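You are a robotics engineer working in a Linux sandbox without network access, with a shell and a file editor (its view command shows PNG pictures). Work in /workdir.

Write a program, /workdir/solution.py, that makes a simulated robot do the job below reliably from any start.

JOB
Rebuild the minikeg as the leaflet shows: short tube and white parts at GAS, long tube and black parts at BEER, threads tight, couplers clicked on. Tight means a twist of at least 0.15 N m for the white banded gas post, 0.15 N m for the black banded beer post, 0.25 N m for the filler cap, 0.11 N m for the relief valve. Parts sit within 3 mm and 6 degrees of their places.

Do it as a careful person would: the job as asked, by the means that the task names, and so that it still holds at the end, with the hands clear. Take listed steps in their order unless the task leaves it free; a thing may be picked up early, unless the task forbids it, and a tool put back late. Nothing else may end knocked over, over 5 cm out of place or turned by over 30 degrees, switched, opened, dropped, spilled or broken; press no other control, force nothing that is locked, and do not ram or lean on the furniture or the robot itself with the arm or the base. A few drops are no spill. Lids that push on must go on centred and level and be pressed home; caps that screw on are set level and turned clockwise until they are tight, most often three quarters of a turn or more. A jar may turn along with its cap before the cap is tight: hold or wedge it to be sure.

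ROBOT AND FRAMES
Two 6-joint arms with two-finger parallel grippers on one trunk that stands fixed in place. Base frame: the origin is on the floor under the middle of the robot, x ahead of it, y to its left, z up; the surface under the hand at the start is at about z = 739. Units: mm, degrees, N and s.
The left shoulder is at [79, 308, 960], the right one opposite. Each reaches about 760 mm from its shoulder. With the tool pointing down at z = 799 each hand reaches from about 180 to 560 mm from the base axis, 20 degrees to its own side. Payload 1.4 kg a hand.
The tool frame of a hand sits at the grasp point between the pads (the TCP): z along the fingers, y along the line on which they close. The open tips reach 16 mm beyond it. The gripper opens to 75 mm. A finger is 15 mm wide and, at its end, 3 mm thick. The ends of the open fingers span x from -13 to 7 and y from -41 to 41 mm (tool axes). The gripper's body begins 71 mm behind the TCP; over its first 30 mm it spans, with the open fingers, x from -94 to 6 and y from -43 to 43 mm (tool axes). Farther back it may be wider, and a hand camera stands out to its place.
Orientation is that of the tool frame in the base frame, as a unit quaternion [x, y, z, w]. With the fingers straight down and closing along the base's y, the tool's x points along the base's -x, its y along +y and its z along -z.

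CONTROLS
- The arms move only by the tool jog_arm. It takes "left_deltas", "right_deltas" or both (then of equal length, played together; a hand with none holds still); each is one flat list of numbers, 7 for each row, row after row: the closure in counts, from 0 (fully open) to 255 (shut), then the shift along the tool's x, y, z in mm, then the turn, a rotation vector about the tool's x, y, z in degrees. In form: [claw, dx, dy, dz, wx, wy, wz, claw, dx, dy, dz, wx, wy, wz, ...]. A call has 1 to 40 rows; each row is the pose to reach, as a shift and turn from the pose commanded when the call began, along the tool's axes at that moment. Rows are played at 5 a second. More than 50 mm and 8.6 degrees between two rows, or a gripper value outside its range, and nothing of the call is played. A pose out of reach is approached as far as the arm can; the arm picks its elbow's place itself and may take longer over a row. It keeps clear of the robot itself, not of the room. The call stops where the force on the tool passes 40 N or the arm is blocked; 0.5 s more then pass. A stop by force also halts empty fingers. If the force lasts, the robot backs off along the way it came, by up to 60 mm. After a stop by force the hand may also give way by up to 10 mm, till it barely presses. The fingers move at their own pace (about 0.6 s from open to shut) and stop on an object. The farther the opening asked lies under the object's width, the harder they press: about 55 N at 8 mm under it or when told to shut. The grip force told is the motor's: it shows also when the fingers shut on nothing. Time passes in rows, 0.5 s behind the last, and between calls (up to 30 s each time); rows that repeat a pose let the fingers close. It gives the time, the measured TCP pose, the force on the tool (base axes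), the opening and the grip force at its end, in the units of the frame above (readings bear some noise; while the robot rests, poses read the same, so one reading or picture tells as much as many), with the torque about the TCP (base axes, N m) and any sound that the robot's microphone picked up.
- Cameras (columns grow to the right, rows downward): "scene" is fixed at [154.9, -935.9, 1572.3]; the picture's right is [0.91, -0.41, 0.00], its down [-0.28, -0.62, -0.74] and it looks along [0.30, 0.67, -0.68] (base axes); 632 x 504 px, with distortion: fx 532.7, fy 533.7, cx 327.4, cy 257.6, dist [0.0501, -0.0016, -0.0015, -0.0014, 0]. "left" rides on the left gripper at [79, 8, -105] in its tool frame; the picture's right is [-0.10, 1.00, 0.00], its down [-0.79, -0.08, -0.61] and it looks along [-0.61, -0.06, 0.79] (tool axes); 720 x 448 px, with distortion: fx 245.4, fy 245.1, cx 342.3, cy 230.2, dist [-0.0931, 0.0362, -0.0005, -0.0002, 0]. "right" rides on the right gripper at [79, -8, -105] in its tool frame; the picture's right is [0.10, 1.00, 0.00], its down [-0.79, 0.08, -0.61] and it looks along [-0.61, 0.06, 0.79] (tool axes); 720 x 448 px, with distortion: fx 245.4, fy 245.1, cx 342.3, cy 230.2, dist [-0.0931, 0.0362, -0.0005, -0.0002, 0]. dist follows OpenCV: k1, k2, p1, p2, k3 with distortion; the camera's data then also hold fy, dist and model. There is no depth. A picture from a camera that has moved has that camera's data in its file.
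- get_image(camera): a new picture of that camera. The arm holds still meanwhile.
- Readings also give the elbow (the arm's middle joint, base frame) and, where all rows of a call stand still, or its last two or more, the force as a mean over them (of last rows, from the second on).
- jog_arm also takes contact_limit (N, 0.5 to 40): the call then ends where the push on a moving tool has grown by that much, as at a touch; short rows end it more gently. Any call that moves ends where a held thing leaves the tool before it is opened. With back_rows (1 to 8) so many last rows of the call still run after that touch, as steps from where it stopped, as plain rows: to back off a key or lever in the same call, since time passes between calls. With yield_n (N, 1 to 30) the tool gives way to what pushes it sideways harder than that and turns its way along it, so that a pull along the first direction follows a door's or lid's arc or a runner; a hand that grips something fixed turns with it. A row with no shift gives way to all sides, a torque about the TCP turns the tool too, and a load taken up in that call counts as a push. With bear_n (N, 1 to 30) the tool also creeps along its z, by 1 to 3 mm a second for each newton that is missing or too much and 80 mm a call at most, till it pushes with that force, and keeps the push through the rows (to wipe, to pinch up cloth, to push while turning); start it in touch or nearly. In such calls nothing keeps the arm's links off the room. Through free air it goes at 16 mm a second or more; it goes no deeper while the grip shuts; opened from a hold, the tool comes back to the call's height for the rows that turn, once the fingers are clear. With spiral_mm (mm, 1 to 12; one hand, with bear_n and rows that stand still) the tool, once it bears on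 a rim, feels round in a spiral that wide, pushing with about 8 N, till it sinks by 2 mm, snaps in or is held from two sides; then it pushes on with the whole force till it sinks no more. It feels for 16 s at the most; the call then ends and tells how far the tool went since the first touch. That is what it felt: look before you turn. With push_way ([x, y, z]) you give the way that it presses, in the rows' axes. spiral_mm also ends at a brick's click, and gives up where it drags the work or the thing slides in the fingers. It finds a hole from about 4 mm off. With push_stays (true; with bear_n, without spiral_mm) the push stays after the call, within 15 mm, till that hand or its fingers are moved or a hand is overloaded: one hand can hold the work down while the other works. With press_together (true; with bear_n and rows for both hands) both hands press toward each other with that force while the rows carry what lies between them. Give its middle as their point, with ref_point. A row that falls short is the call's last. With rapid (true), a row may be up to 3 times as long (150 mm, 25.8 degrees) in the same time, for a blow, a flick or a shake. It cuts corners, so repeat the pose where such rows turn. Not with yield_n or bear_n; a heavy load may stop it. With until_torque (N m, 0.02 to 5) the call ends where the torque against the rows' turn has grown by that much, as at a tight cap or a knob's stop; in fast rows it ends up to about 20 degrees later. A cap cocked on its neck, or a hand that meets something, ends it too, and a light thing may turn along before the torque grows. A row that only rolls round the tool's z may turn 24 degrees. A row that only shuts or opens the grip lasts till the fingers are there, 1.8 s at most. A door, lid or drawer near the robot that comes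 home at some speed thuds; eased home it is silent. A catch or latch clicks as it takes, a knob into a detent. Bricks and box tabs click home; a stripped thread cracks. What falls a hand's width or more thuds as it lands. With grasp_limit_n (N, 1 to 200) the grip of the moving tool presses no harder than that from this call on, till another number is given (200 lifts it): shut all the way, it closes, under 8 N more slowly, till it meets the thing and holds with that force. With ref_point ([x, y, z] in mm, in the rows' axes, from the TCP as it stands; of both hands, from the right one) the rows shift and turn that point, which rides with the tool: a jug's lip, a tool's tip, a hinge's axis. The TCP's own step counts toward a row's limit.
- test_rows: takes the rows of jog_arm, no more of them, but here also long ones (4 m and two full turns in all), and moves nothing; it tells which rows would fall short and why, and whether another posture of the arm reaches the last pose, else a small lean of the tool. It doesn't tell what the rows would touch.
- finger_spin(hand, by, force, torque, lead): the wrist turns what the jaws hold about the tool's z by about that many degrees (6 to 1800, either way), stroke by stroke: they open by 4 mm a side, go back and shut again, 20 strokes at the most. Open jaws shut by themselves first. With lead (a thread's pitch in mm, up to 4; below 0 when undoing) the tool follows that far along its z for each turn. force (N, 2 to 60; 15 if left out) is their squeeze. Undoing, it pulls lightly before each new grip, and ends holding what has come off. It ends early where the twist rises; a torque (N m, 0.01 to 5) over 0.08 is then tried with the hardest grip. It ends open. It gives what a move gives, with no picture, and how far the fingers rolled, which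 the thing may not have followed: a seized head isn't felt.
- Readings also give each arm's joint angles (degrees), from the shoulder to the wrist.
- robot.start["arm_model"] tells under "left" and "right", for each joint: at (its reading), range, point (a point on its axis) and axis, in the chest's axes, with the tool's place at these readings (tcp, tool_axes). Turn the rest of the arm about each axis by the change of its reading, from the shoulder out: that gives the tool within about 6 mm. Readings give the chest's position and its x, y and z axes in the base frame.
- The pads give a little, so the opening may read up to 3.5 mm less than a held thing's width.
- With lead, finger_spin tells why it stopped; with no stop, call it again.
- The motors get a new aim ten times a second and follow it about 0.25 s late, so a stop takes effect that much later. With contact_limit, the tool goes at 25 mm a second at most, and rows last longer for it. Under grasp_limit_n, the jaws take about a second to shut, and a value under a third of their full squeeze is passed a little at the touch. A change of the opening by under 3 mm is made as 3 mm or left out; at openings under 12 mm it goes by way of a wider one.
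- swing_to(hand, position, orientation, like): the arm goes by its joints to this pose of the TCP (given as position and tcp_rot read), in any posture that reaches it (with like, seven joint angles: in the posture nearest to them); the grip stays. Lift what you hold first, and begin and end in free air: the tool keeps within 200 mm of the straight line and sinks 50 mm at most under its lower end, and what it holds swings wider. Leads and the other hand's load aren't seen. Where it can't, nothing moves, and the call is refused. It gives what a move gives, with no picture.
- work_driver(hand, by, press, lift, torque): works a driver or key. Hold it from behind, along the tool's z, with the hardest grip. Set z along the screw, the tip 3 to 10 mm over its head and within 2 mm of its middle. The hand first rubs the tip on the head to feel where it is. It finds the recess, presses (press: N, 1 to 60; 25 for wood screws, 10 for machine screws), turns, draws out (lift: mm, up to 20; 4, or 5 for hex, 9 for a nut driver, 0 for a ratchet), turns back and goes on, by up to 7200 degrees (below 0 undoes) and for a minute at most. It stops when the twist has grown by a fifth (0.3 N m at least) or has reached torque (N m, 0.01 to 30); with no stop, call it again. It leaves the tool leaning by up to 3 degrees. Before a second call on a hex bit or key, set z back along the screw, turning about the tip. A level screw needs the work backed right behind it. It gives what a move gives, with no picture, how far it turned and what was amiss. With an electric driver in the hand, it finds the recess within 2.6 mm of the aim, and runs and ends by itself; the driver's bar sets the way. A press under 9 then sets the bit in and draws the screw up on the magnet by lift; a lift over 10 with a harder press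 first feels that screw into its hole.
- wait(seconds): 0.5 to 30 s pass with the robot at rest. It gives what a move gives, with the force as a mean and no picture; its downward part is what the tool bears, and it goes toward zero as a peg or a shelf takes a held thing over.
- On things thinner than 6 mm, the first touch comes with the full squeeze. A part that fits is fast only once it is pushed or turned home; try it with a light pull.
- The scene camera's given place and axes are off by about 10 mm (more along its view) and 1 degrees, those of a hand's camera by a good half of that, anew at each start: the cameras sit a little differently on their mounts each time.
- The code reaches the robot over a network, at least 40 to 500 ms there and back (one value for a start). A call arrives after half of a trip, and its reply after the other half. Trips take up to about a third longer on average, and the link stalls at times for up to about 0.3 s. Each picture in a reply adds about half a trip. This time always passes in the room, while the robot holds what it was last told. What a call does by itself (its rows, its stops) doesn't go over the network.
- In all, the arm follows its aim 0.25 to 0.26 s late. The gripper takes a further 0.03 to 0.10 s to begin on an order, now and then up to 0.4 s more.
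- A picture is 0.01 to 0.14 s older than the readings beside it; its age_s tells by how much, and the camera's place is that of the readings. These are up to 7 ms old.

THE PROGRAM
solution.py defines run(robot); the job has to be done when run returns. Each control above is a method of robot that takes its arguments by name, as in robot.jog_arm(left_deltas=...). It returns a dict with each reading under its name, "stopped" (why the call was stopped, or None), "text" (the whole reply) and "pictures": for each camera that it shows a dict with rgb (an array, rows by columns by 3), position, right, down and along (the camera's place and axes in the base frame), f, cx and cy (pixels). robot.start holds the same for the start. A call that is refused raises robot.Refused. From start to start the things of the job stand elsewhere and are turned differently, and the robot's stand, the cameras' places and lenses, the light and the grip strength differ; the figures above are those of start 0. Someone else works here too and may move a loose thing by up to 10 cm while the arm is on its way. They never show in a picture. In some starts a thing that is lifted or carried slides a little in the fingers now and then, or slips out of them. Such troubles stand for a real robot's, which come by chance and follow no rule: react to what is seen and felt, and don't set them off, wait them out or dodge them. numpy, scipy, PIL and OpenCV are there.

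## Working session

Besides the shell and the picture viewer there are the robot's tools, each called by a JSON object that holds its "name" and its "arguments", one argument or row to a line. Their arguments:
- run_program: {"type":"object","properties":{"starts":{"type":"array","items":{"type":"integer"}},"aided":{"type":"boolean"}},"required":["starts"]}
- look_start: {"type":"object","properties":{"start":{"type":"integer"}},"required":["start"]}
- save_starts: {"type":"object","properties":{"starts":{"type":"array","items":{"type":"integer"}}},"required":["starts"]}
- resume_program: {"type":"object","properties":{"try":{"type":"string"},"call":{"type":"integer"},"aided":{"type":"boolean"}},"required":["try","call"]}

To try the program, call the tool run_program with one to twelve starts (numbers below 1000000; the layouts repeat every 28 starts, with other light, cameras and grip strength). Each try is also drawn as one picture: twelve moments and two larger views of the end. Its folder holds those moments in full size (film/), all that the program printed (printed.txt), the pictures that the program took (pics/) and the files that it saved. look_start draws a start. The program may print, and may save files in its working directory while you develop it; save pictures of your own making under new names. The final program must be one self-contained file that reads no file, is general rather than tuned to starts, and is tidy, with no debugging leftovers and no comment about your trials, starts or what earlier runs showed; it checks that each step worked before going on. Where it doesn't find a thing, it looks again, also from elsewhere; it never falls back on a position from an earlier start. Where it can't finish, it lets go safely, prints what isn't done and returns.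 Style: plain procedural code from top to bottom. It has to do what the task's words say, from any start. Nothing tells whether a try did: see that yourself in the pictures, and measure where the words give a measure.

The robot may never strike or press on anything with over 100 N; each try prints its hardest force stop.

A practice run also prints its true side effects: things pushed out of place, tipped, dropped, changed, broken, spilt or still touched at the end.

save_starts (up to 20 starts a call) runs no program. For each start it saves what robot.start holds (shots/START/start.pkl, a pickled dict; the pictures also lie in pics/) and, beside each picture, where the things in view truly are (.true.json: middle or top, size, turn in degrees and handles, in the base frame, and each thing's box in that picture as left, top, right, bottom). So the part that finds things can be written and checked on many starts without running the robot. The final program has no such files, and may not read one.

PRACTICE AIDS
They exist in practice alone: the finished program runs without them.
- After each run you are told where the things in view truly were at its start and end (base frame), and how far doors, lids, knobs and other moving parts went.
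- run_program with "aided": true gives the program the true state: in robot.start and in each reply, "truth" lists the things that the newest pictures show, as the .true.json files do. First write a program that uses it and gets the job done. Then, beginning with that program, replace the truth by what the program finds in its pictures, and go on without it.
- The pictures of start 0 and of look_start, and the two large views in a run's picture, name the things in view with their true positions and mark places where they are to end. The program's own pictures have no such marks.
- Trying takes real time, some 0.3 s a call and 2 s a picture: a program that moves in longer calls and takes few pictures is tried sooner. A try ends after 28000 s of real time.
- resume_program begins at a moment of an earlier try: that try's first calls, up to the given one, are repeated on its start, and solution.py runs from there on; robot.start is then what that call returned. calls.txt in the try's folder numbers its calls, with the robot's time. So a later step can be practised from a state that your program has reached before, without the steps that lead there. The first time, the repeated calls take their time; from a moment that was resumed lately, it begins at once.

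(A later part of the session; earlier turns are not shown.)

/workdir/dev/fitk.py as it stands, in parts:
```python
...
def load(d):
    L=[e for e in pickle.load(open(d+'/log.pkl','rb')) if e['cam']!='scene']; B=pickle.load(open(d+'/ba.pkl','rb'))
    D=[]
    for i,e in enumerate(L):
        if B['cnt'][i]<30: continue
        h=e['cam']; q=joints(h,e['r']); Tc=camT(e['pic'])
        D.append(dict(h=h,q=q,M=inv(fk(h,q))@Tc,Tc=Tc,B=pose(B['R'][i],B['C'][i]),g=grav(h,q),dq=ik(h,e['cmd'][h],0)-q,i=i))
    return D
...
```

```bash
cd /workdir && sed -n 105,286p solution.py
```

```text
# ---------------------------------------------------------------- kinematics

# Joint angles are counted as on the right arm; the left arm is its mirror image.
ARM_BASE = {"left": np.array([60, 300, 960.0]), "right": np.array([60, -300, 960.0])}
SHOULDER, UPPER_ARM, FOREARM, FOREARM_BEND, WRIST = 20.0, 264.0, 252.24, 13.76, 74.0
WRIST_TO_TCP = np.array([44.0, 0.0, 166.4])
JOINT_MIN = np.array([-120, -45, 26, -88, -80, -118.0])
JOINT_MAX = np.array([120, 118, 172, 88, 80, 118.0])
LINK_WEIGHTS = np.array([14.4, 9.6, 4.6, 3.9, 6.9])


def chain(hand, q):
    """The tool's pose, and a point and the axis of each joint."""
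    base = rz(q[0])
    shoulder = ARM_BASE[hand] + base[:, 0] * SHOULDER
    elbow = shoulder + base @ ry(q[1])[:, 2] * UPPER_ARM
    wrist = elbow + base @ ry(q[1] + q[2] - FOREARM_BEND)[:, 2] * FOREARM
    link = base @ ry(q[1] + q[2] + q[3])
    cuff = wrist + link[:, 2] * WRIST
    R = link @ rx(q[4]) @ rz(q[5])
    points = np.array([ARM_BASE[hand], shoulder, elbow, wrist, cuff, cuff])
    axes = np.array([Z, base[:, 1], base[:, 1], base[:, 1], link[:, 0], R[:, 2]])
    return pose(R, cuff + R @ WRIST_TO_TCP), points, axes


def forward(hand, q):
    return chain(hand, q)[0]


def within_limits(q, margin):
    return np.all(q > JOINT_MIN + margin) and np.all(q < JOINT_MAX - margin)


def solve(hand, T):
    """Joint angles for a tool pose; an arm that is too short is stretched straight."""
    cuff = T[:3, 3] - T[:3, :3] @ WRIST_TO_TCP - ARM_BASE[hand]
    q1 = heading(cuff)
    R = rz(-q1) @ T[:3, :3]
    pitch = np.degrees(np.arctan2(R[0, 2], R[2, 2])) % 360
    q5 = np.degrees(np.arcsin(np.clip(-R[1, 2], -1, 1)))
    q6 = heading((ry(pitch) @ rx(q5)).T @ R[:, 0])
    c, s = cos_sin(pitch)
    out, up = np.hypot(*cuff[:2]) - SHOULDER - WRIST * s, cuff[2] - WRIST * c
    cosine = np.clip((out ** 2 + up ** 2 - UPPER_ARM ** 2 - FOREARM ** 2) / (2 * UPPER_ARM * FOREARM), -1, 1)
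    bend = np.arccos(cosine)
    q2 = np.degrees(np.arctan2(out, up) - np.arctan2(FOREARM * np.sin(bend), UPPER_ARM + FOREARM * cosine))
    q3 = np.degrees(bend) + FOREARM_BEND
    return np.array([q1, q2, q3, pitch - q2 - q3, q5, q6])


def gravity_torque(hand, q):
    T, points, axes = chain(hand, q)
    middles = np.vstack([(points[1:4] + points[2:5]) / 2, points[4] + np.outer([30, 80], T[:3, 2])])
    arms = middles[None] - points[:, None]
    lever = arms[..., 0] * axes[:, 1:2] - arms[..., 1] * axes[:, 0:1]
    return np.triu(lever, -1) @ LINK_WEIGHTS / 1000


# ---------------------------------------------------------------- the hands and where they truly are

CAMERA_MOUNT = {"left": from_step([78.93, 7.53, -103.81, -28.44, -31.41, 91.75]),
                "right": from_step([78.15, -6.80, -104.14, -30.55, -27.73, 81.10])}
# Sections through a finger in tool axes: z, front x, back x, thickness.
FINGER = np.array([[16.3, 4.3, -10.8, 3.4], [6.3, 4.7, -19.8, 4.9], [-3.7, 5.1, -26.5, 6.2], [-13.7, 5.6, -32.9, 7.9],
                   [-23.7, 6.0, -39.3, 11.8], [-33.7, 6.4, -45.9, 15.4], [-43.7, 6.8, -53.2, 19.2], [-53.7, 7.2, -70.0, 22.6]])
# An arm's errors, six numbers each: joint offsets, joint sag per N m, the step of its foot, the step of its camera.
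ERROR_MEAN = np.array([[0, 0.3, -0.5, 0.5, 0, 0], [0, 0.04, 0.1, 0.3, 0.3, 0], [-1, 0, 1, 0, 0, 0], [0] * 6])
ERROR_SPREAD = np.array([[0.7, 0.7, 0.7, 3, 2, 2.6], [0.001, 0.015, 0.05, 0.2, 0.2, 0.001], [1.5, 1.5, 1.5, 0.35, 0.35, 0.01],
                         [3.5, 3.5, 7.5, 0.45, 0.45, 0.45]])
# The readings are trimmed to be about right in the usual posture, but by no more than so many degrees at any joint.
USUAL_POSTURE, MOST_TRIM = np.array([0, 20, 100, 60, 0, 0.0]), 7.8
errors = {hand: ERROR_MEAN.copy() for hand in HANDS}


def bent(hand, q, error):
    return q + error[0] + error[1] * gravity_torque(hand, q)


@functools.lru_cache(64)
def trim(hand, *numbers):
    """The step by which the readings of an arm with these errors are trimmed."""
    error = np.reshape(numbers, (4, 6))
    miss = (forward(hand, USUAL_POSTURE) - forward(hand, bent(hand, USUAL_POSTURE, error)))[:3, 3]
    return shift(ARM_BASE[hand] + miss) @ from_step(error[2]) @ shift(-ARM_BASE[hand])


def trimmed(hand, q, step):
    change = wrap(solve(hand, step @ forward(hand, q)) - q)
    return q + change * MOST_TRIM / max(MOST_TRIM, np.abs(change).max())


def true_joints(hand, q, error):
    return trimmed(hand, bent(hand, q, error), trim(hand, *error.flat))


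def tool_at(hand, q, error=None):
    """Where the tool truly is when the motors read q."""
    return forward(hand, true_joints(hand, q, errors[hand] if error is None else error))


def joints_for(hand, T, margin=6.0):
    """What the motors read when the tool truly is at T, or None if that is out of reach."""
    error, wanted = errors[hand], solve(hand, T)
    if wanted[2] < FOREARM_BEND + 4 or not within_limits(wanted - error[0], margin - 10):
        return None
    q = trimmed(hand, wanted, inverse(trim(hand, *error.flat)))
    q = 2 * q - bent(hand, q, error)
    for _ in range(8):
        miss = wanted - true_joints(hand, q, error) if within_limits(q, margin - 2) else 0
        q = q + miss
        if np.abs(miss).max() < 0.03:
            break
    return q if within_limits(q, margin) else None


def mount(hand, error=None):
    return CAMERA_MOUNT[hand] @ from_step((errors[hand] if error is None else error)[3])


def finger_piece(first, last, side):
    return np.vstack([corners((front, back), (0, side * thick), [z]) for z, front, back, thick in FINGER[first:last + 1]])


# Convex pieces of a hand: the side of the finger that they ride on (0: none), and their corners.
HAND_PIECES = [(side, piece) for side in (-1, 1) for piece in
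               (finger_piece(0, 3, side), finger_piece(3, 7, side), corners((-94, 8), (0, side * 27), (-71, -53)))]
HAND_PIECES += [(0, corners((-94, 8), (-43, 43), (-101, -60))), (0, corners((-74, -14), (-30, 30), (-200, -101))),
                (0, corners((-14, 76), (-11, 11), (-128, -114))),
                (0, apply(pose(ry(-38), (87.5, 0, -118)), corners((-11, 11), (-19, 19), (-12, 12))))]
HAND_PLANES = [(side, np.unique(ConvexHull(piece).equations.round(5), axis=0)) for side, piece in HAND_PIECES]


def hand_hulls(tool, gap, margin):
    return [(tool @ shift(Y * side * gap / 2), planes, margin) for side, planes in HAND_PLANES]


def finger_outline(hand, gap):
    """The fingers' edges as the hand's own camera sees them."""
    rows = [line([7.5, MIRROR[hand] * -10 - 8, -60.2], [7.5, MIRROR[hand] * -10 + 8, -60.2], -1, 1.5)] if gap > 70 else []
    for side in (-1, 1):
        z, front, back, thick = FINGER.T
        outer = np.c_[front, side * (gap / 2 + thick), z]
        inner = np.c_[back, side * (gap / 2 + 1.3) + 0 * z, z]
        rows += [line(a, b, -side) for a, b in zip(outer, outer[1:])]
        rows += [line(a, b, side) for a, b in zip(inner, inner[1:-1]) if gap > 30]
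        rows.append(line([front[0], side * (gap / 2 + 1.2) - 0.5, z[0]], [front[0], side * (gap / 2 + 1.2) + 0.5, z[0]], -1, 0.3))
    return np.vstack(rows)


def make_view(name, picture, joints, gaps):
    """A picture together with the arms' state when it was taken."""
    U, _, V = np.linalg.svd(np.c_[picture["right"], picture["down"], picture["along"]])
    view = dict(name=name, rgb=np.array(picture["rgb"], np.uint8), camera=pose(U @ V, picture["position"]), cylinders=[],
                lens={key: np.asarray(picture[key], float) for key in ("f", "fy", "cx", "cy", "dist")}, q=joints, gap=gaps)
    view["brightness"] = float(np.median(view["rgb"][::8, ::8]))
    return place_view(view)


def place_view(view, margin=1.0):
    """Puts the view's camera and the hands that block it where the calibration says they were."""
    view["hulls"] = []
    for hand in HANDS:
        tool = tool_at(hand, view["q"][hand])
        if hand == view["name"]:
            view["camera"] = tool @ mount(hand)
            view["hulls"] += hand_hulls(tool, view["gap"][hand], margin / 2)[:-2]
        else:
            view["hulls"] += hand_hulls(tool, view["gap"][hand], margin)
    return view


def read_joints(hand, readings):
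    """The motors' angles, sharpened by the tool pose that is read with them."""
    a, sign = readings[hand + "_joint angles"], MIRROR[hand]
    q = np.array([sign * a[0], a[1], a[3], a[4], sign * (a[5] - 90), sign * a[6]])
    T, points, axes = chain(hand, q)
    J = np.r_[np.radians(np.cross(axes, T[:3, 3] - points)).T, axes.T, np.eye(6)]
    turn = Rotation.from_quat(readings[hand + "_tcp_rot"]) * Rotation.from_matrix(T[:3, :3].T)
    miss = np.r_[readings[hand + "_position"] - T[:3, 3], turn.as_rotvec(degrees=True), np.zeros(6)]
    return q + np.linalg.lstsq(J, miss, rcond=None)[0]
```

```bash
cd /workdir && sed -n 433,580p solution.py; sed -n 692,1025p solution.py
```

```text
# ---------------------------------------------------------------- the parts' shapes

BENCH, STEEL, WHITE, BLACK, RED, BLUE, BRASS = range(7)


def tube_profile(length):
    return [(0, 3, STEEL), (0, 3.8, STEEL), (length - 2, 3.8, STEEL), (length - 2, 7, STEEL), (length, 7, STEEL), (length, 3.2, BLACK)]


def post_profile(colour):
    return [(0, 10, STEEL), (0, 12.9, STEEL), (19, 12.9, STEEL), (19, 11, colour), (25, 11, STEEL), (25, 9, STEEL),
            (39.5, 9, STEEL), (41, 7.5, STEEL), (41, 3.5, BLACK)]


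def coupler_profile(colour):
    return [(0, 10, colour), (0, 14.7, colour), (12, 14.7, colour), (12, 13, colour), (32, 13, colour), (39, 8.5, colour),
            (39, 5, STEEL), (43.5, 5, STEEL), (43.5, 3.7, STEEL), (59, 3.7, STEEL), (59, 0, STEEL)]


# Each part is turned round its z axis and mounted with z up. Rows: z, radius, and the material from there to the next row.
PROFILES = {kind: np.array(rows, float) for kind, rows in {
    "short tube": tube_profile(52), "long tube": tube_profile(130),
    "poppet": [(0, 0, STEEL), (0.4, 2, STEEL), (6, 2, STEEL), (6, 5.5, STEEL), (8.2, 5.5, STEEL), (8.2, 4.8, STEEL), (20, 4.8, RED),
               (20.5, 5.5, RED), (22.3, 5.5, RED), (22.8, 3, STEEL), (25.5, 3, STEEL), (27, 2, STEEL)],
    "gas post": post_profile(WHITE), "beer post": post_profile(BLACK),
    "ring": [(0, 22, RED), (0, 27.1, RED), (8, 27.1, RED), (8, 22, RED), (0, 22, BENCH)],
    "cap": [(0, 22, STEEL), (0, 26.8, STEEL), (22, 26.8, STEEL), (26, 26, STEEL), (28, 24, STEEL), (28, 5, BLACK)],
    "valve": [(0, 0, BRASS), (0.5, 3.9, BRASS), (8, 3.9, BRASS), (8, 10.4, BRASS), (23, 10.4, BRASS), (23, 8.1, BLUE),
              (29.5, 8.1, BLUE), (32, 5.5, BLUE)],
    "gas coupler": coupler_profile(WHITE), "beer coupler": coupler_profile(BLACK)}.items()}
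# The tilts at which each part can rest; the first is the one that it is put down in.
STANCES = {"short tube": (86.5, 0), "long tube": (88.5, 0), "poppet": (90, 0), "gas post": (90, 0), "beer post": (90, 0), "ring": (0,),
           "cap": (0, 92, 180), "valve": (90,), "gas coupler": (94, 0), "beer coupler": (94, 0)}
# Heights of a part's lower end over the lid: where it meets the top of what is fitted, where it meets the mouth that it enters,
# where it is safe to let go, how far it is led down, where it comes to rest, and where it sits when it is fast.
HEIGHTS = {kind: dict(zip(("top", "mouth", "safe", "led", "rest", "seat"), row)) for kind, row in {
    "short tube": (15, 15, 11, -35, -35, -35), "long tube": (15, 15, 11, -113, -113, -113), "poppet": (17, 17, 13.5, 7.5, 9.5, 9.5),
    "gas post": (38, 15, 15.5, 4, 4.5, 0), "beer post": (38, 15, 15.5, 4, 4.5, 0), "ring": (23, 23, 22, 18, 0, 0), "cap": (23, 23, 20, 12, 14, 8.5),
    "valve": (36.5, 36.5, 34, 29.5, 31, 28), "gas coupler": (41, 41, 38, 25, 27, 26), "beer coupler": (41, 41, 38, 25, 27, 26)}.items()}


def kind_of(name):
    return "poppet" if "poppet" in name else name


def length_of(kind):
    return PROFILES[kind][:, 0].max()


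def radius_of(kind):
    return PROFILES[kind][:, 1].max()


def middle_of(kind, T):
    return apply(T, Z * length_of(kind) / 2)


def bounds(kind, T):
    return T @ shift(Z * length_of(kind) / 2), (radius_of(kind), length_of(kind) / 2)


def skin(kind, spacing):
    """Rows of point, outward normal, area and material all over the part's surface."""
    rows, profile = [], PROFILES[kind]
    if kind != "ring":
        profile = np.vstack([(0, 0, BLACK), profile, profile[-1] * [1, 0, 1]])
    for (z0, r0, material), (z1, r1, _) in zip(profile, profile[1:]):
        length = np.hypot(z1 - z0, r1 - r0)
        count = int(np.ceil(length / spacing))
        for share in (np.arange(count) + 0.5) / max(count, 1):
            r, out = r0 + share * (r1 - r0), circle(1, spacing=spacing / max(r0, r1))[:, :3]
            area = np.full(len(out), length / count * 2 * np.pi * r / len(out))
            rows.append(np.c_[out * r + Z * (z0 + share * (z1 - z0)), unit(out * (z1 - z0) + Z * (r0 - r1)), area, 0 * area + material])
    return np.vstack(rows)


SKINS = {kind: skin(kind, 1.5 + radius_of(kind) / 6) for kind in PROFILES}


def balls_of(kind, T):
    points = apply(T, skin(kind, 7)[:, :3])
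    return np.c_[points, np.ones(len(points))]


def self_hidden(kind, points, eye):
    """Which of these points on the part its own body hides from the eye."""
    z, r, _ = PROFILES[kind].T
    way = eye - points + 1e-9
    share = np.c_[(z - points[:, 2:]) / way[:, 2:], -(points[:, :2] * way[:, :2]).sum(1) / (way[:, :2] ** 2).sum(1)]
    passing = norm(points[:, None, :2] + share[..., None] * way[:, None, :2])
    solid = np.c_[np.tile(r, (len(points), 1)), np.interp(points[:, 2] + share[:, -1] * way[:, 2], z[:z.argmax() + 1], r[:z.argmax() + 1], 0, 0)]
    return ((share > 1e-6) & (passing < solid - 0.3) & (passing > (r[0] + 0.3 if kind == "ring" else -1))).any(1)


def part_outline(kind):
    """Gives the function that tells the part's outline as seen from an eye in its own frame."""
    z, r, _ = PROFILES[kind].T
    normals = unit(np.c_[np.diff(z), -np.diff(r)])
    spacing = 1.0 + radius_of(kind) / 20
    rims = [circle(radius, Z * height, 0, spacing) for height, radius in zip(z, r)]

    def outline(eye):
        def facing(points, k):
            way = eye - points
            return normals[k, 0] * (unit(points[:, :2]) * way[:, :2]).sum(1) + normals[k, 1] * way[:, 2] > 0

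        rows = []
        for k, rim in enumerate(rims):
            sides = [facing(rim[:, :3], j) for j in (k - 1, k) if 0 <= j < len(normals)]
            if r[k] > 0:
                rows.append(rim[np.any(sides, axis=0)])
        for k, (out, up) in enumerate(normals):
            cosine = (r[k] - up * (eye[2] - z[k]) / max(out, 1e-6)) / (norm(eye[:2]) + 1e-6)
            for side in (-1, 1) if out > 0.1 and abs(cosine) < 1 else ():
                way = rz(heading(eye) + side * np.degrees(np.arccos(cosine)))[:, 0]
                rows.append(line(way * r[k] + Z * z[k], way * r[k + 1] + Z * z[k + 1], 0, spacing))
        rows = np.vstack(rows)
        return rows[~self_hidden(kind, rows[:, :3], eye)]
    return outline


# ---------------------------------------------------------------- the keg, and calibration against it

# The keg's frame lies in the middle of its lid.
GAS, BEER, NECK = np.array([-48.0, -28, 0]), np.array([48.0, -28, 0]), np.array([0, 36.0, 0])
KEG_RADIUS, LID_HEIGHT, STUB_HEIGHT, NECK_HEIGHT = 85.0, 129.0, 15.0, 23.0
# Each fitted part is listed with its kind, its place and the height of its lower end; one that is still loose, by its cylinders.
keg = dict(pose=None, fitted=[], loose=[], doubted=False)
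sightings = []


def fitted_at(place):
    return [(kind, height) for kind, spot, height in keg["fitted"] if np.array_equal(spot, place)]


def keg_cylinders(T):
    """Upright cylinders that fill the keg and what is fitted to it: pose, radius, lower and upper end."""
    cylinders = []
    for place, radius, top in ((GAS, 8.6, STUB_HEIGHT), (BEER, 8.6, STUB_HEIGHT), (NECK, 22.0, NECK_HEIGHT)):
        steps = [(r, height + z) for kind, height in fitted_at(place) for z, r, _ in PROFILES[kind]]
        reached = 0
        for radius, top in sorted(steps + [(radius, top - 2.5)], reverse=True):
            if top > reached + 3:
                cylinders.append((T @ shift(place), radius, 0, top))
                reached = top
    return cylinders + [(T, KEG_RADIUS, -LID_HEIGHT, -1)]


# ---------------------------------------------------------------- keeping clear of things

class Trouble(Exception):
    """A step didn't go as planned."""


robot_link = dict(robot=None, readings=None)
arms = {hand: dict(q=None, play=np.zeros(6), aim=None, sure=True, claw=0, held=None, way=[]) for hand in HANDS}
# Things to keep clear of, by name: a pose and half sizes, (radius, height) of a cylinder or (x, y, z) of a box.
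PLATFORM, WALL = (shift((30, 0, 830)), (130, 480, 30)), (2000, 2000, 2000)
obstacles = {"platform": PLATFORM, "trunk": (shift((-60, 0, 1200)), (110, 400)),
             "bench": (shift((500, 0, 650)), (900, 1500, 100)), "unseen": (shift((500, 0, 790)), (900, 1500, 100)),
             "back wall": (shift(X * (600 + WALL[0])), WALL), "next bench": (shift(-Y * (760 + WALL[1])), WALL)}
# The room's frame lies at the bench's front left corner.
room = {}
NOMINAL_BENCH, BENCH_SIZE, ARM_MARGIN = 739.0, (750, 1290), 12.0
# The robot itself keeps its hands this far from the platform.
PLATFORM_GUARD = 9.0


def surface_points(piece, spacing):
    hull = ConvexHull(piece)
    weights = np.array([(a, b, 24 - a - b) for a in range(25) for b in range(25 - a)]) / 24
    points = np.vstack([piece[hull.vertices]] + [weights @ piece[face] for face in hull.simplices])
    first = np.unique(np.floor(points / spacing), axis=0, return_index=True)[1]
    return np.vstack([piece[hull.vertices], points[first]])


HAND_POINTS = np.vstack([np.c_[points, np.full(len(points), side)] for side, piece in HAND_PIECES
                         for points in [surface_points(piece, 6 if piece[:, 2].max() > 0 else 16)]])


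def tool(hand):
    return tool_at(hand, arms[hand]["q"] + arms[hand]["play"])


def gap(hand):
    return robot_link["readings"][hand + "_gripper_width"]


def fits_jaws(hand, width):
    return -4.5 < gap(hand) - width < 3.5


def bench_z():
    return NOMINAL_BENCH if keg["pose"] is None else keg["pose"][2, 3] - LID_HEIGHT


def from_edge(points):
    """How far these points lie inside the bench's edges."""
    local = apply(inverse(room["corner"]), points)[..., :2] * [1, -1]
    return np.minimum(local, BENCH_SIZE - local).min(-1)


def arm_balls(hand, q):
    """Rows of middle and radius that cover an arm as far as its wrist."""
    _, points, axes = chain(hand, true_joints(hand, q, errors[hand]))
    middles = np.vstack([np.linspace(points[1], points[2], 7)[1:], np.linspace(points[2], points[3], 7), points[4], points[4] - 55 * axes[4]])
    return np.c_[middles, np.r_[np.full(6, 45), np.full(7, 58), 42, 42]]


def hand_points(T, opening):
    return apply(T, HAND_POINTS[:, :3] + np.outer(HAND_POINTS[:, 3], Y * opening / 2))


def distance_to(obstacle, points):
    T, half = obstacle
    local = np.abs((points - T[:3, 3]) @ T[:3, :3])
    excess = (local if len(half) == 3 else np.c_[np.hypot(local[:, 0], local[:, 1]), local[:, 2]]) - half
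    return norm(np.maximum(excess, 0)) + np.minimum(excess.max(1), 0)


def surroundings(hand, ignore=(), other_arm=True):
    """All that the hand has to keep clear of."""
    things = [obstacle for name, obstacle in obstacles.items() if name not in ignore]
    things += [(shift(ARM_BASE[side] - 20 * Z), (55, 55)) for side in HANDS if side != hand]
    if keg["pose"] is not None:
        loose = [(keg["pose"] @ T, *sizes) for T, *sizes in keg["loose"] if "loose" not in ignore]
        things += [(T @ shift(Z * ((low + high) / 2 + 3 * (high > 0))), (radius, (high - low) / 2))
                   for T, radius, low, high in keg_cylinders(keg["pose"]) + loose]
    return things + arm_shapes(OTHER[hand], arms[OTHER[hand]]["q"]) if other_arm else things


def arm_shapes(hand, q):
    T, held = tool_at(hand, q), arms[hand]["held"]
    shapes = [(shift(ball[:3]), (ball[3] + ARM_MARGIN, ball[3] + ARM_MARGIN)) for ball in arm_balls(hand, q)]
    for side, piece in HAND_PIECES:
        shapes.append((T @ shift((piece.max(0) + piece.min(0) + Y * side * gap(hand)) / 2), np.ptp(piece, axis=0) / 2 + ARM_MARGIN))
    return shapes + ([bounds(held["kind"], T @ held["grip"])] if held else [])


def clearance(hand, q, things, opening, load=None):
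    """The least distance of the arm, the hand and a load's balls from the things."""
    T, arm = tool_at(hand, q), arm_balls(hand, q)
    groups = [np.c_[hand_points(T, opening), np.zeros(len(HAND_POINTS))], arm[3:]]
    if load is not None:
        groups.append(np.c_[apply(T, load[:, :3]), load[:, 3]])
    own = np.vstack([arm[:5], np.r_[ARM_BASE[hand] - 20 * Z, 65]])
    least = min(60.0, (norm(groups[0][::4, None, :3] - own[:, :3]) - own[:, 3]).min())
    if groups[0][:, 0].min() < 240:
        allowed = distance_to(PLATFORM, hand_points(forward(hand, q), opening)).min() - PLATFORM_GUARD
        least = min(least, allowed, 4 * allowed)
    middles, sizes = np.array([T[:3, 3] for T, _ in things]), np.array([sum(h * h for h in half) ** 0.5 for _, half in things])
    for balls in groups:
        middle = balls[:, :3].mean(0)
        far = norm(middles - middle) - sizes - (norm(balls[:, :3] - middle) + balls[:, 3]).max()
        for k in np.argsort(far):
            if far[k] < least:
                least = min(least, (distance_to(things[k], balls[:, :3]) - balls[:, 3]).min())
    return least


def plan_way(hand, goal):
    """Corner points in joint space of a free way to the goal."""
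    start, held = arms[hand]["q"], arms[hand]["held"]
    things, load = surroundings(hand), balls_of(held["kind"], held["grip"]) if held else None
    ends = [(forward(hand, q)[:3, 3], clearance(hand, q, things, gap(hand), load) - 2) for q in (start, goal)]

    def space(q):
        place, least = forward(hand, q)[:3, 3], clearance(hand, q, things, gap(hand), load)
        return max(least, 4) if least > min([25.0] + [first + 0.15 * max(norm(place - end) - 15, 0) for end, first in ends]) else 0

    def free(a, b):
        length, share = np.abs(b - a) @ [9, 9, 7, 4, 3, 2] + 1, 0.0
        while share < 1:
            step = space(a + share * (b - a))
            if not step:
                return False
            share += step / length
        return True

    def lifted(q):
        T = shift(Z * RANDOM.uniform(0, 90)) @ tool_at(hand, q) @ shift(-Z * max(0, RANDOM.uniform(-60, 60)))
        return [via for via in [joints_for(hand, T, 3)] if via is not None and RANDOM.random() < 0.7]

    for boldness in np.r_[0, np.linspace(0.01, 1.5, 500)]:
        way = [start, goal]
        if boldness:
            way_back = arms[hand]["way"][-2::-1][:RANDOM.integers(1, 6)] if RANDOM.random() < 0.3 * boldness else []
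            first, last = [start] + (way_back or lifted(start)), lifted(goal) + [goal]
            shares = np.sort(RANDOM.beta(0.7, 0.7, RANDOM.integers(3)))[:, None]
            lifts = RANDOM.uniform(0, 30, (len(shares), 2)) @ [[0, -1, 0, 0.7, 0, 0], [0, 0, -1, 0.7, 0, 0]]
            swerves = RANDOM.normal(0, [8, 6, 12, 15, 15, 15], lifts.shape)
            vias = first[-1] + shares * (last[0] - first[-1]) + boldness ** 0.5 * lifts + boldness ** 2 * swerves
            way = first + list(np.clip(vias, JOINT_MIN + 5, JOINT_MAX - 5)) + last
        legs = list(zip(way, way[1:]))
        if all(space(a + share * (b - a)) for share in (0.5, 1, 0.2, 0.8) for a, b in legs) and all(free(a, b) for a, b in legs):
            return way
    raise Trouble("no free way for the %s arm" % hand)


# ---------------------------------------------------------------- moving

# How far each joint trails its aim through friction, and how far the link trails the motor, in degrees.
FRICTION = np.array([0.22, 0.65, 0.6, 0.48, 0.42, 0.35])
PLAY = np.array([0.14, 0.06, 0.0, 0.0, 0.06, 0.04])
# The torque of each motor in N m for a degree that it trails.
STIFFNESS = np.array([1.4, 1.4, 1.4, 0.175, 0.175, 0.175])
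PARKED = {"left": np.array([20, -20, 95, 76, 0, 0.0]), "right": np.array([-45, -20, 95, 76, 0, 0.0])}


def take_readings(readings):
    robot_link["readings"] = readings
    for hand, arm in arms.items():
        q = read_joints(hand, readings)
        if arm["q"] is None:
            arm["aim"] = q
        else:
            arm["play"] = np.clip(arm["play"] - 0.5 * (q - arm["q"]), -PLAY, PLAY)
        arm["q"] = q
    return readings


def call(control, **arguments):
    robot = robot_link["robot"]
    try:
        return take_readings(getattr(robot, control)(**arguments))
    except robot.Refused as refusal:
        raise Trouble("refused: %s" % refusal)


def look(name):
    picture = robot_link["robot"].get_image(camera=name)["pictures"][name]
    view = make_view(name, picture, {hand: arms[hand]["q"] + arms[hand]["play"] for hand in HANDS}, {hand: gap(hand) for hand in HANDS})
    view["cylinders"] = [] if keg["pose"] is None else keg_cylinders(keg["pose"])
    return view


def lose_aim(hand):
    """The robot has changed the arm's aim by itself; it lies near where the arm is."""
    arms[hand].update(aim=arms[hand]["q"], sure=False)


def send(hand, aims, **options):
    """Plays joint aims as rows, with more rows put between those that lie too far apart."""
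    arm = arms[hand]
    rows, last = [], arm["aim"]
    limits = np.array([48, 8.3]) * (3 if options.get("rapid") else 1)
    for aim in aims:
        step = to_step(inverse(forward(hand, last)) @ forward(hand, aim))
        rows += list(np.linspace(last, aim, int(max(norm(step.reshape(2, 3)) / limits)) + 2)[1:])
        last = aim
    for first in range(0, len(rows), 40):
        back = inverse(forward(hand, arm["aim"]))
        deltas = np.ravel([np.r_[arm["claw"], to_step(back @ forward(hand, q))] for q in rows[first:first + 40]])
        reply = call("jog_arm", **{hand + "_deltas": deltas.tolist()}, **options)
        arm["aim"] = rows[first:first + 40][-1]
        if "out of reach" in reply["text"]:
            reply["stopped"] = "out of reach"
        if reply["stopped"]:
            lose_aim(hand)
            break
    if arm["held"] and not fits_jaws(hand, arm["held"]["width"]):
        raise Trouble("the %s slipped out" % arm["held"]["name"])
    return reply


def follow(hand, path, free=True, **options):
    """Leads the joints along a path, aiming ahead of each by its friction."""
    arm = arms[hand]
    lead, aims = arm["aim"] - arm["q"], []
    for before, q in zip([arm["q"]] + list(path), path):
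        pace = np.tanh(np.abs(q - before) / 0.12)
        lead = (1 - pace) * 0.7 * lead + pace * np.sign(q - before) * FRICTION
        aims.append(q + lead)
    reply = send(hand, aims + aims[-1:], **options)
    if free and not reply["stopped"]:
        surprise = arm["q"] + lead - arm["aim"]
        arm["aim"] = arm["aim"] + surprise - np.clip((0.8 if arm["sure"] else 0.3) * surprise, -1.5 * FRICTION, 1.5 * FRICTION)
        arm["sure"] = True
    return reply


def eased(count):
    """Shares of a way, in steps of at most 1 / count, that begin and end slowly."""
    n = int(np.ceil(count + 1.5))
    steps = np.minimum(1, np.minimum(np.arange(1, n + 1) / 2, np.arange(n, 0, -1) / 3))
    return np.cumsum(steps) / steps.sum()


def travel(hand, goal):
    """Takes the arm through free air to these joint angles."""
    for _ in range(3):
        way = arms[hand]["way"] = plan_way(hand, goal)
        fine = np.vstack([np.linspace(a, b, 12) for a, b in zip(way, way[1:])])
        poses = [forward(hand, q) for q in fine]
        steps = np.array([norm(to_step(inverse(a) @ b).reshape(2, 3)) for a, b in zip(poses, poses[1:])])
        rows = np.r_[0, np.cumsum((steps / ([40, 12] if arms[hand]["held"] else [55, 18])).max(1))]
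        path = np.array([np.interp(eased(rows[-1]) * rows[-1], rows, joint) for joint in fine.T]).T
        reply = follow(hand, path, rapid=True)
        if reply["stopped"]:
            raise Trouble("stopped on the way: %s" % reply["stopped"])
        if np.abs(arms[hand]["q"] - goal).max() < 4:
            return
    raise Trouble("the %s arm doesn't get there" % hand)


def travel_to_any(hand, goals):
    """Takes the arm to one of the first of these postures that it can get to, if there is one."""
    for index in (0, 1, 2, 4, 7, 11, 17, 25, 40):
        try:
            if index < len(goals):
                return travel(hand, goals[index])
        except Trouble:
            continue


def straight(hand, A, B, speed=60.0, margin=2.0):
    """Joint angles row by row along the straight way between two tool poses, or None."""
    step = to_step(inverse(A) @ B)
    path = [joints_for(hand, A @ from_step(step * share), margin) for share in eased(max(norm(step[:3]) * 5 / speed, norm(step[3:]) / 7))]
    return None if any(q is None for q in path) else path


def glide(hand, T, speed=60.0, **options):
    """Moves the tool straight to T."""
    path = straight(hand, tool(hand), T, speed)
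    if path is None:
        raise Trouble("out of reach for the %s arm" % hand)
    play = np.clip(arms[hand]["play"] - 0.5 * (path[-1] - arms[hand]["q"]), -PLAY, PLAY)
    return follow(hand, [q - play for q in path], **options)


def settle(hand, point, target, tolerance=0.5, tries=8, vertical=0.3):
    """Nudges shoulder and wrist till a point of the tool is at the target or is held up; gives the miss, in which height counts less."""
    arm, used, weights = arms[hand], [1, 3, 4], np.array([1, 1, vertical])
    for attempt in range(tries + 1):
        here = apply(tool(hand), point)
        miss, lead = (target - here) * weights, arm["aim"] - arm["q"]
        if attempt == tries or norm(miss) < tolerance * (1 + 0.1 * attempt) or np.any(np.abs(lead) > 3.2 * FRICTION):
            return norm(miss)
        _, points, axes = chain(hand, arm["q"])
        J = (np.radians(np.cross(axes, here - points)) * weights).T[:, used]
        change = np.zeros(6)
        change[used] = np.linalg.solve(J.T @ J + np.diag([1.5, 0.2, 0.2]), J.T @ miss)
        ahead = np.sign(change) * np.maximum(np.sign(change) * lead, 0.55 * FRICTION)
        aim = arm["q"] + np.where(np.abs(change) > 0.06, ahead + 0.8 * change, 0.7 * lead)
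        send(hand, [aim, aim])


def relax(hand):
    """Takes away the push of an arm that is held up."""
    if np.any(np.abs(arms[hand]["aim"] - arms[hand]["q"]) > 2.5 * FRICTION):
        send(hand, [arms[hand]["q"]] * 2)


def set_jaws(hand, opening, **options):
    arms[hand]["claw"] = float(np.clip(255 * (1 - opening / 75), 0, 255))
    return send(hand, [arms[hand]["aim"]], **options)


def aimed(yaw, tilt=0.0, lean=0.0):
    """A tool attitude: straight down with the camera looking toward yaw, then fingers swung that way by tilt and aside by lean."""
    return rz(yaw) @ ry(180 - tilt) @ rx(lean)


def unfold(hand):
    """Draws the hand's camera out from under the shoulder of an arm that is folded up."""
    q = arms[hand]["q"]
    if q[1] < JOINT_MIN[1] + 5:
        follow(hand, np.linspace(q, q + [0, 25, -8, -28, 0, 0], 8)[1:])
        park(hand)


def park(hand):
    """Takes the arm to its own side; the other arm goes first if it is in the way."""
    if np.abs(arms[hand]["q"] - PARKED[hand]).max() > 4:
        try:
            travel(hand, PARKED[hand])
        except Trouble:
            for side in (OTHER[hand], hand):
                travel(side, PARKED[side])
```

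```bash
cd /workdir && cat dev/m9.py; cat dev/mk.sh; cat dev/sheet.py; cat dev/n.sh dev/t.sh; cat tmp/tr.py; ls runs/071_start409/pics | tail -3; ls runs/071_start409/pics | wc -l
```

```text
def main(robot): job(robot)
#!/bin/bash
# usage: mk.sh main.py
cd /workdir; cat src/*.py dev/harness.py $1 > solution.py; python3 -m py_compile solution.py && wc -l solution.py
# sheet.py run kx ky kz from to  : crops of the keg lid from the hand cameras
import sys,json,glob,os,cv2,numpy as np
run=sys.argv[1]; K=np.array(list(map(float,sys.argv[2:5])))+[0,0,70]; a,b=map(int,sys.argv[5:7]); px=int(sys.argv[7]) if len(sys.argv)>7 else 150
ims=[]
for f in sorted(glob.glob('/workdir/runs/%s/pics/*.png'%run),key=lambda f:int(os.path.basename(f).split('_')[0])):
    n=int(os.path.basename(f).split('_')[0])
    if not a<=n<=b or 'scene' in f: continue
    c=json.load(open(f[:-4]+'.json')); d=K-np.array(c['position']); z=d@c['along']
    if z<60 or np.linalg.norm(d)>300: continue
    F=c.get('f',c.get('fx')); u=c['cx']+F*(d@c['right'])/z; v=c['cy']+F*(d@c['down'])/z
    if not(40<u<680 and 30<v<330): continue
    h=F*80/z; s=px/2/h
    im=cv2.warpAffine(cv2.imread(f),np.array([[-s,0,px/2+s*u],[0,-s,px/2+s*v]]),(px,px),flags=cv2.INTER_CUBIC)
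    cv2.putText(im,str(n),(2,12),0,.45,(0,255,255),1); ims.append(im)
w=1500//px; ims+=[ims[0]*0]*(-len(ims)%w)
cv2.imwrite('/workdir/tmp/a.png',np.vstack([np.hstack(ims[i:i+w]) for i in range(0,len(ims),w)])); print(len(ims))
#!/bin/bash
# n.sh run from to [exclude-regex]
awk -v a=$2 -v b=$3 '$1>=a && $1<=b' /workdir/runs/$1/notes.txt | grep -Ev "${4:-ZZZZ}" | sed -E 's/\["(left|right) joints allow[^]]*\]"\]?//; s/ +/ /g; s/\[ /[/g; s/ None//; s/ \[\]//; s/array//g; s/np.float64//g; s/^ ?([0-9]+) [0-9.]+/\1/' | cut -c1-${W:-130}
#!/bin/bash
# t.sh run pattern before after [exclude]
n=$(grep TROUBLE /workdir/runs/$1/notes.txt | grep -m1 "$2" | awk '{print $1}'); echo "== $1 $n"
/workdir/dev/n.sh $1 $((n-$3)) $((n+$4)) "${5:-anchor|held fit|TRUTH|box}" | sed 's/np.int64//g' | cut -c1-${W:-110}
# tr.py run name from to : changes of a thing's true place
import pickle,sys
L=pickle.load(open('/workdir/runs/%s/log.pkl'%sys.argv[1],'rb')); last=None
for c in L['calls']:
    if int(sys.argv[3])<=c['n']<=int(sys.argv[4]):
        ts=[(t['centre'],t['yaw'],t['tilt']) for t in c['r'].get('truth') or [] if sys.argv[2] in t['name']]
        if ts and ts!=last: print(c['n'],ts,'(last seen %s)'%(seen if last else None)); last=ts
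        if ts: seen=c['n']
996_left.png
997_right.json
997_right.png
1040
```

```bash
cd /workdir && python3 dev/sheet.py 071_start409 465 16 807 520 700 200; cat dev/harness.py
```

```text
28

# ================= dev harness
import pickle, time, os, traceback, copy
np.set_printoptions(precision=2, suppress=True, linewidth=170)
LOG = dict(views=[], calls=[], notes=[], n=0)
class Proxy:
    def __init__(s, robot): s.r = robot; s.start = robot.start; s.Refused = robot.Refused
    def __getattr__(s, name):
        def f(**kw):
            LOG['n'] += 1
            r = getattr(s.r, name)(**kw)
            if r.get('truth'): LOG['truth'] = r['truth']
            LOG['calls'].append(dict(n=LOG['n'], name=name, kw={k: (v if 'deltas' not in k else len(v) // 7) for k, v in kw.items()}, r={k: v for k, v in r.items() if k != 'pictures'}, aim={h: arms[h]['aim'] for h in HANDS}))
            return r
        return f
_look = look
def look(name):
    v = _look(name)
    v['n'] = LOG['n']; v['truth'] = LOG.get('truth')
    LOG['views'].append(dict({k: x for k, x in v.items() if k not in ('rgb', 'hulls')}, errors=copy.deepcopy(errors), keg=copy.deepcopy(keg), held={h: copy.deepcopy(arms[h]['held']) for h in HANDS}))
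    return v
def note(*a):
    t = '%4d %6.1f ' % (LOG['n'], robot_link['readings']['clock']) + ' '.join(('%.2f' % x) if isinstance(x, float) else str(x) for x in a)
    open('notes.txt', 'a').write(t + '\n')
STATE = ('errors', 'keg', 'sightings', 'arms', 'obstacles', 'parts', 'progress', 'first_views', 'tints', 'room')
def checkpoint(tag):
    st = {k: globals()[k] for k in STATE if k in globals()}
    st['first_views'] = {k: dict(v, rgb=np.zeros(v['rgb'].shape[:2] + (0,))) for k, v in first_views.items()}
    pickle.dump((LOG['n'], st), open('ck_%s.pkl' % tag, 'wb')); note('CHECKPOINT', tag)
    pickle.dump(LOG, open('log.pkl', 'wb'))
def restore(path, robot=None):
    n, st = pickle.load(open(path, 'rb'))
    for k, v in st.items():
        g = globals()[k]; g.clear(); (g.update if isinstance(g, dict) else g.extend)(v)
    LOG['n'] = n
    if robot is not None:
        robot_link['robot'] = robot
        robot_link['readings'] = [c['r'] for c in pickle.load(open(os.path.dirname(path) + '/log.pkl', 'rb'))['calls'] if c['n'] <= n and 'clock' in c['r']][-1]
job=run
def run(robot):
    t0 = time.process_time(); t1 = time.time()
    try:
        main(Proxy(robot))
    except Exception:
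        print(traceback.format_exc()[-1500:])
    checkpoint('end')
    import resource; print('cpu %.0f real %.0f calls %d MB %d' % (time.process_time() - t0, time.time() - t1, LOG['n'], resource.getrusage(0).ru_maxrss/1024))
KIND={'short gas tube':'short tube','long beer tube':'long tube','poppet valve':'poppet','white banded gas post':'gas post','black banded beer post':'beer post','sealing ring':'ring','filler cap':'cap','relief valve':'valve','gas coupler':'gas coupler','beer coupler':'beer coupler'}
def truth_frame(th):
    k=[t for t in th if t['name']=='minikeg'][0]
    return inverse(pose(rz(k['yaw']),np.array(k['centre'])+[0,0,LID_HEIGHT-75]))
def map_from_truth(views):
    th={}
    for c in LOG['calls']:
        for t in c['r'].get('truth') or []: th[t['name'],tuple(np.round(np.array(t['centre'])/8)) if 'poppet' in t['name'] else 0]=t
    th=list(th.values()); F=keg['pose']@truth_frame(th)
    for t in th:
        if t['name'] in KIND:
            k=KIND[t['name']]; mk=lambda yaw: F@pose(rz(yaw)@ry(t['tilt']),t['centre'])@shift(-Z*length_of(k)/2)
            T=mk(t['yaw'])
            if t['tilt']>45 and k in ('valve','poppet','short tube'):
                vs=sorted(views,key=lambda v:-coverage(v,middle_of(k,T)+corners((-20,20),(-20,20),[0])).min())[:4]
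                T=max([fit_part(vs,k,mk(y),[1.5,1.5,1,1,1,6],(4,2)) for y in range(0,360,15)],key=lambda f:f['match'])['pose']
            put_down_on_map(k+('2' if k in parts else ''),k,T)
        elif t['name']!='minikeg': obstacles[t['name']]=(F@pose(rz(t['yaw']),t['centre']),np.array(t['size'])/2)
    del obstacles['unseen'],obstacles['beyond']
    obstacles['bench']=(shift((500,0,bench_z()-100)),(900,1500,100))
def tell(*kinds):
    th=LOG.get('truth')
    if not th: return
    if not [t for t in th if t['name']=='minikeg']: return note('no keg in truth')
    F=truth_frame(th)
    for t in th:
        if KIND.get(t['name']) in kinds and norm(apply(F,t['centre'])[:2])<85: note('TRUTH',t['name'],apply(F,t['centre'])-Z*length_of(KIND[t['name']])/2,'tilt',t['tilt'],'yaw',t['yaw'])
        if t['name']=='minikeg' and 'keg' in kinds: note('TRUTH keg',t['centre'],t['yaw'])
def sounds(r): return [l for l in r['text'].split('\n') if not l.startswith(('left','right','chest','clock','stopped'))]
def peek(hand,*kind): look(hand); tell(*kind)
def where(hand,place,tag=''):
    P=inverse(on_keg(place,0))@tool(hand)@arms[hand]['held']['grip']; r=robot_link['readings']
    note(tag,'tip',P[:3,3],'axis',np.degrees(P[:2,2]),'F',r[hand+'_force'],'w',gap(hand),r['stopped'],sounds(r))
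_search_part=search_part
def search_part(views,kind,T,spread,pivot=None):
    f=_search_part(views,kind,T,spread,pivot)
    LOG.setdefault('fits',[]).append(dict(n=LOG['n'],views=[(v['n'],v['camera']) for v in views],kind=kind,start=T,spread=spread,pivot=pivot,fit=dict(pose=f[0],match=f[1])))
    return f
def versus(kind,P):
    th=LOG.get('truth')
    if not th or not [t for t in th if t['name']=='minikeg']: return
    F=truth_frame(th); P=inverse(keg['pose'])@P; m=middle_of(kind,P)
    ts=[t for t in th if KIND.get(t['name'])==kind]
    if ts:
        t=min(ts,key=lambda t:norm(apply(F,t['centre'])-m)); note('  versus',kind,'end',P[:3,3],'tilt %.0f/%d'%(angle(P[:3,2],Z),t['tilt']),'err',m-apply(F,t['centre']))
NAMES=['short tube','long tube','gas poppet','beer poppet','gas post','beer post','ring','cap','valve','gas coupler','beer coupler']
def check_map():
    if 'truth' not in LOG: return
    th={}
    for c in LOG['calls']:
        for t in c['r'].get('truth') or []: th[t['name'],tuple(np.round(np.array(t['centre'])/8)) if 'poppet' in t['name'] else 0]=t
    th=list(th.values()); F=keg['pose']@truth_frame(th)
    o=['%s %.0f'%(n[:7],min(norm(apply(F,t['centre'])-middle_of(p['kind'],p['pose'])) for t in th if KIND.get(t['name'])==p['kind'])) for n,p in parts.items()]
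    note('MAP',*o)
```

View /workdir/tmp/a.png

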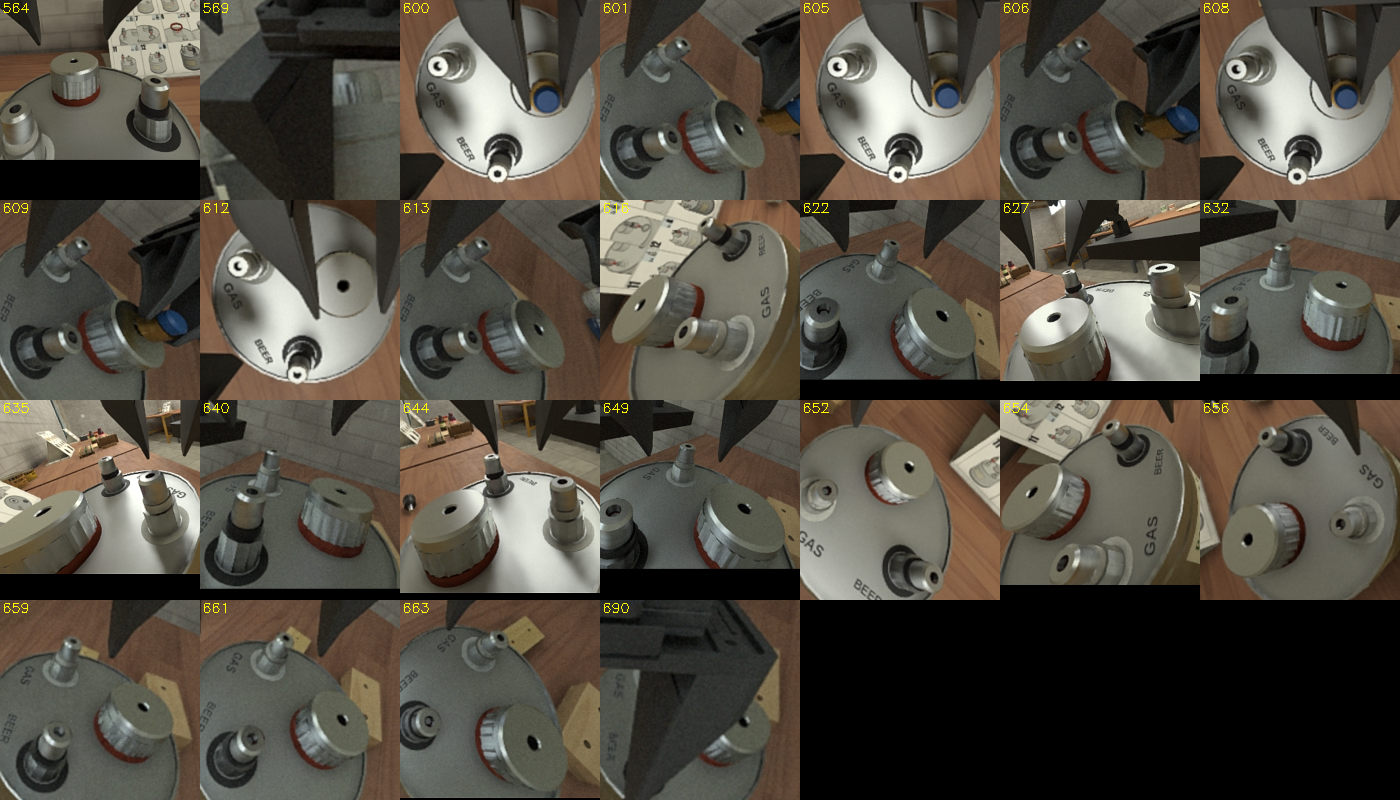

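```bash
cd /workdir && sed -n 596,616p runs/071_start409/calls.txt; cat > tmp/z.py <<'E'
import sys,json,glob,os,cv2,numpy as np
run=sys.argv[1]; K=np.array(list(map(float,sys.argv[2:5]))); half=float(sys.argv[5]); px=500
ims=[]
for n in sys.argv[6:]:
  for f in glob.glob('/workdir/runs/%s/pics/%03d_*.png'%(run,int(n))):
    c=json.load(open(f[:-4]+'.json')); d=K-np.array(c['position']); z=d@c['along']
    F=c.get('f',c.get('fx')); u=c['cx']+F*(d@c['right'])/z; v=c['cy']+F*(d@c['down'])/z
    h=F*half/z; s=px/2/h
    im=cv2.warpAffine(cv2.imread(f),np.array([[-s,0,px/2+s*u],[0,-s,px/2+s*v]]),(px,px),flags=cv2.INTER_CUBIC)
    im=np.uint8(255*(im/255.)**0.7)
    cv2.putText(im,str(n),(2,12),0,.45,(0,255,255),1); ims.append(im)
w=3; ims+=[ims[0]*0]*(-len(ims)%w)
cv2.imwrite('/workdir/tmp/a.png',np.vstack([np.hstack(ims[i:i+w]) for i in range(0,len(ims),w)]))
E
python3 tmp/z.py 071_start409 500 26 910 50 605 608 612 606 609 613
```

```text
596 1121.2 s jog_arm
597 1126.7 s jog_arm
598 1126.8 s get_image
599 1126.9 s get_image
600 1133.4 s jog_arm
601 1136.0 s jog_arm
602 1136.1 s get_image
603 1138.9 s jog_arm
604 1139.0 s get_image
605 1140.8 s jog_arm
606 1140.9 s get_image
607 1143.8 s jog_arm
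608 1147.1 s jog_arm
609 1147.1 s get_image
610 1148.6 s jog_arm
611 1148.6 s get_image
612 1150.2 s jog_arm
613 1150.3 s get_image
614 1183.7 s jog_arm
615 1187.6 s jog_arm
616 1187.6 s get_image
```

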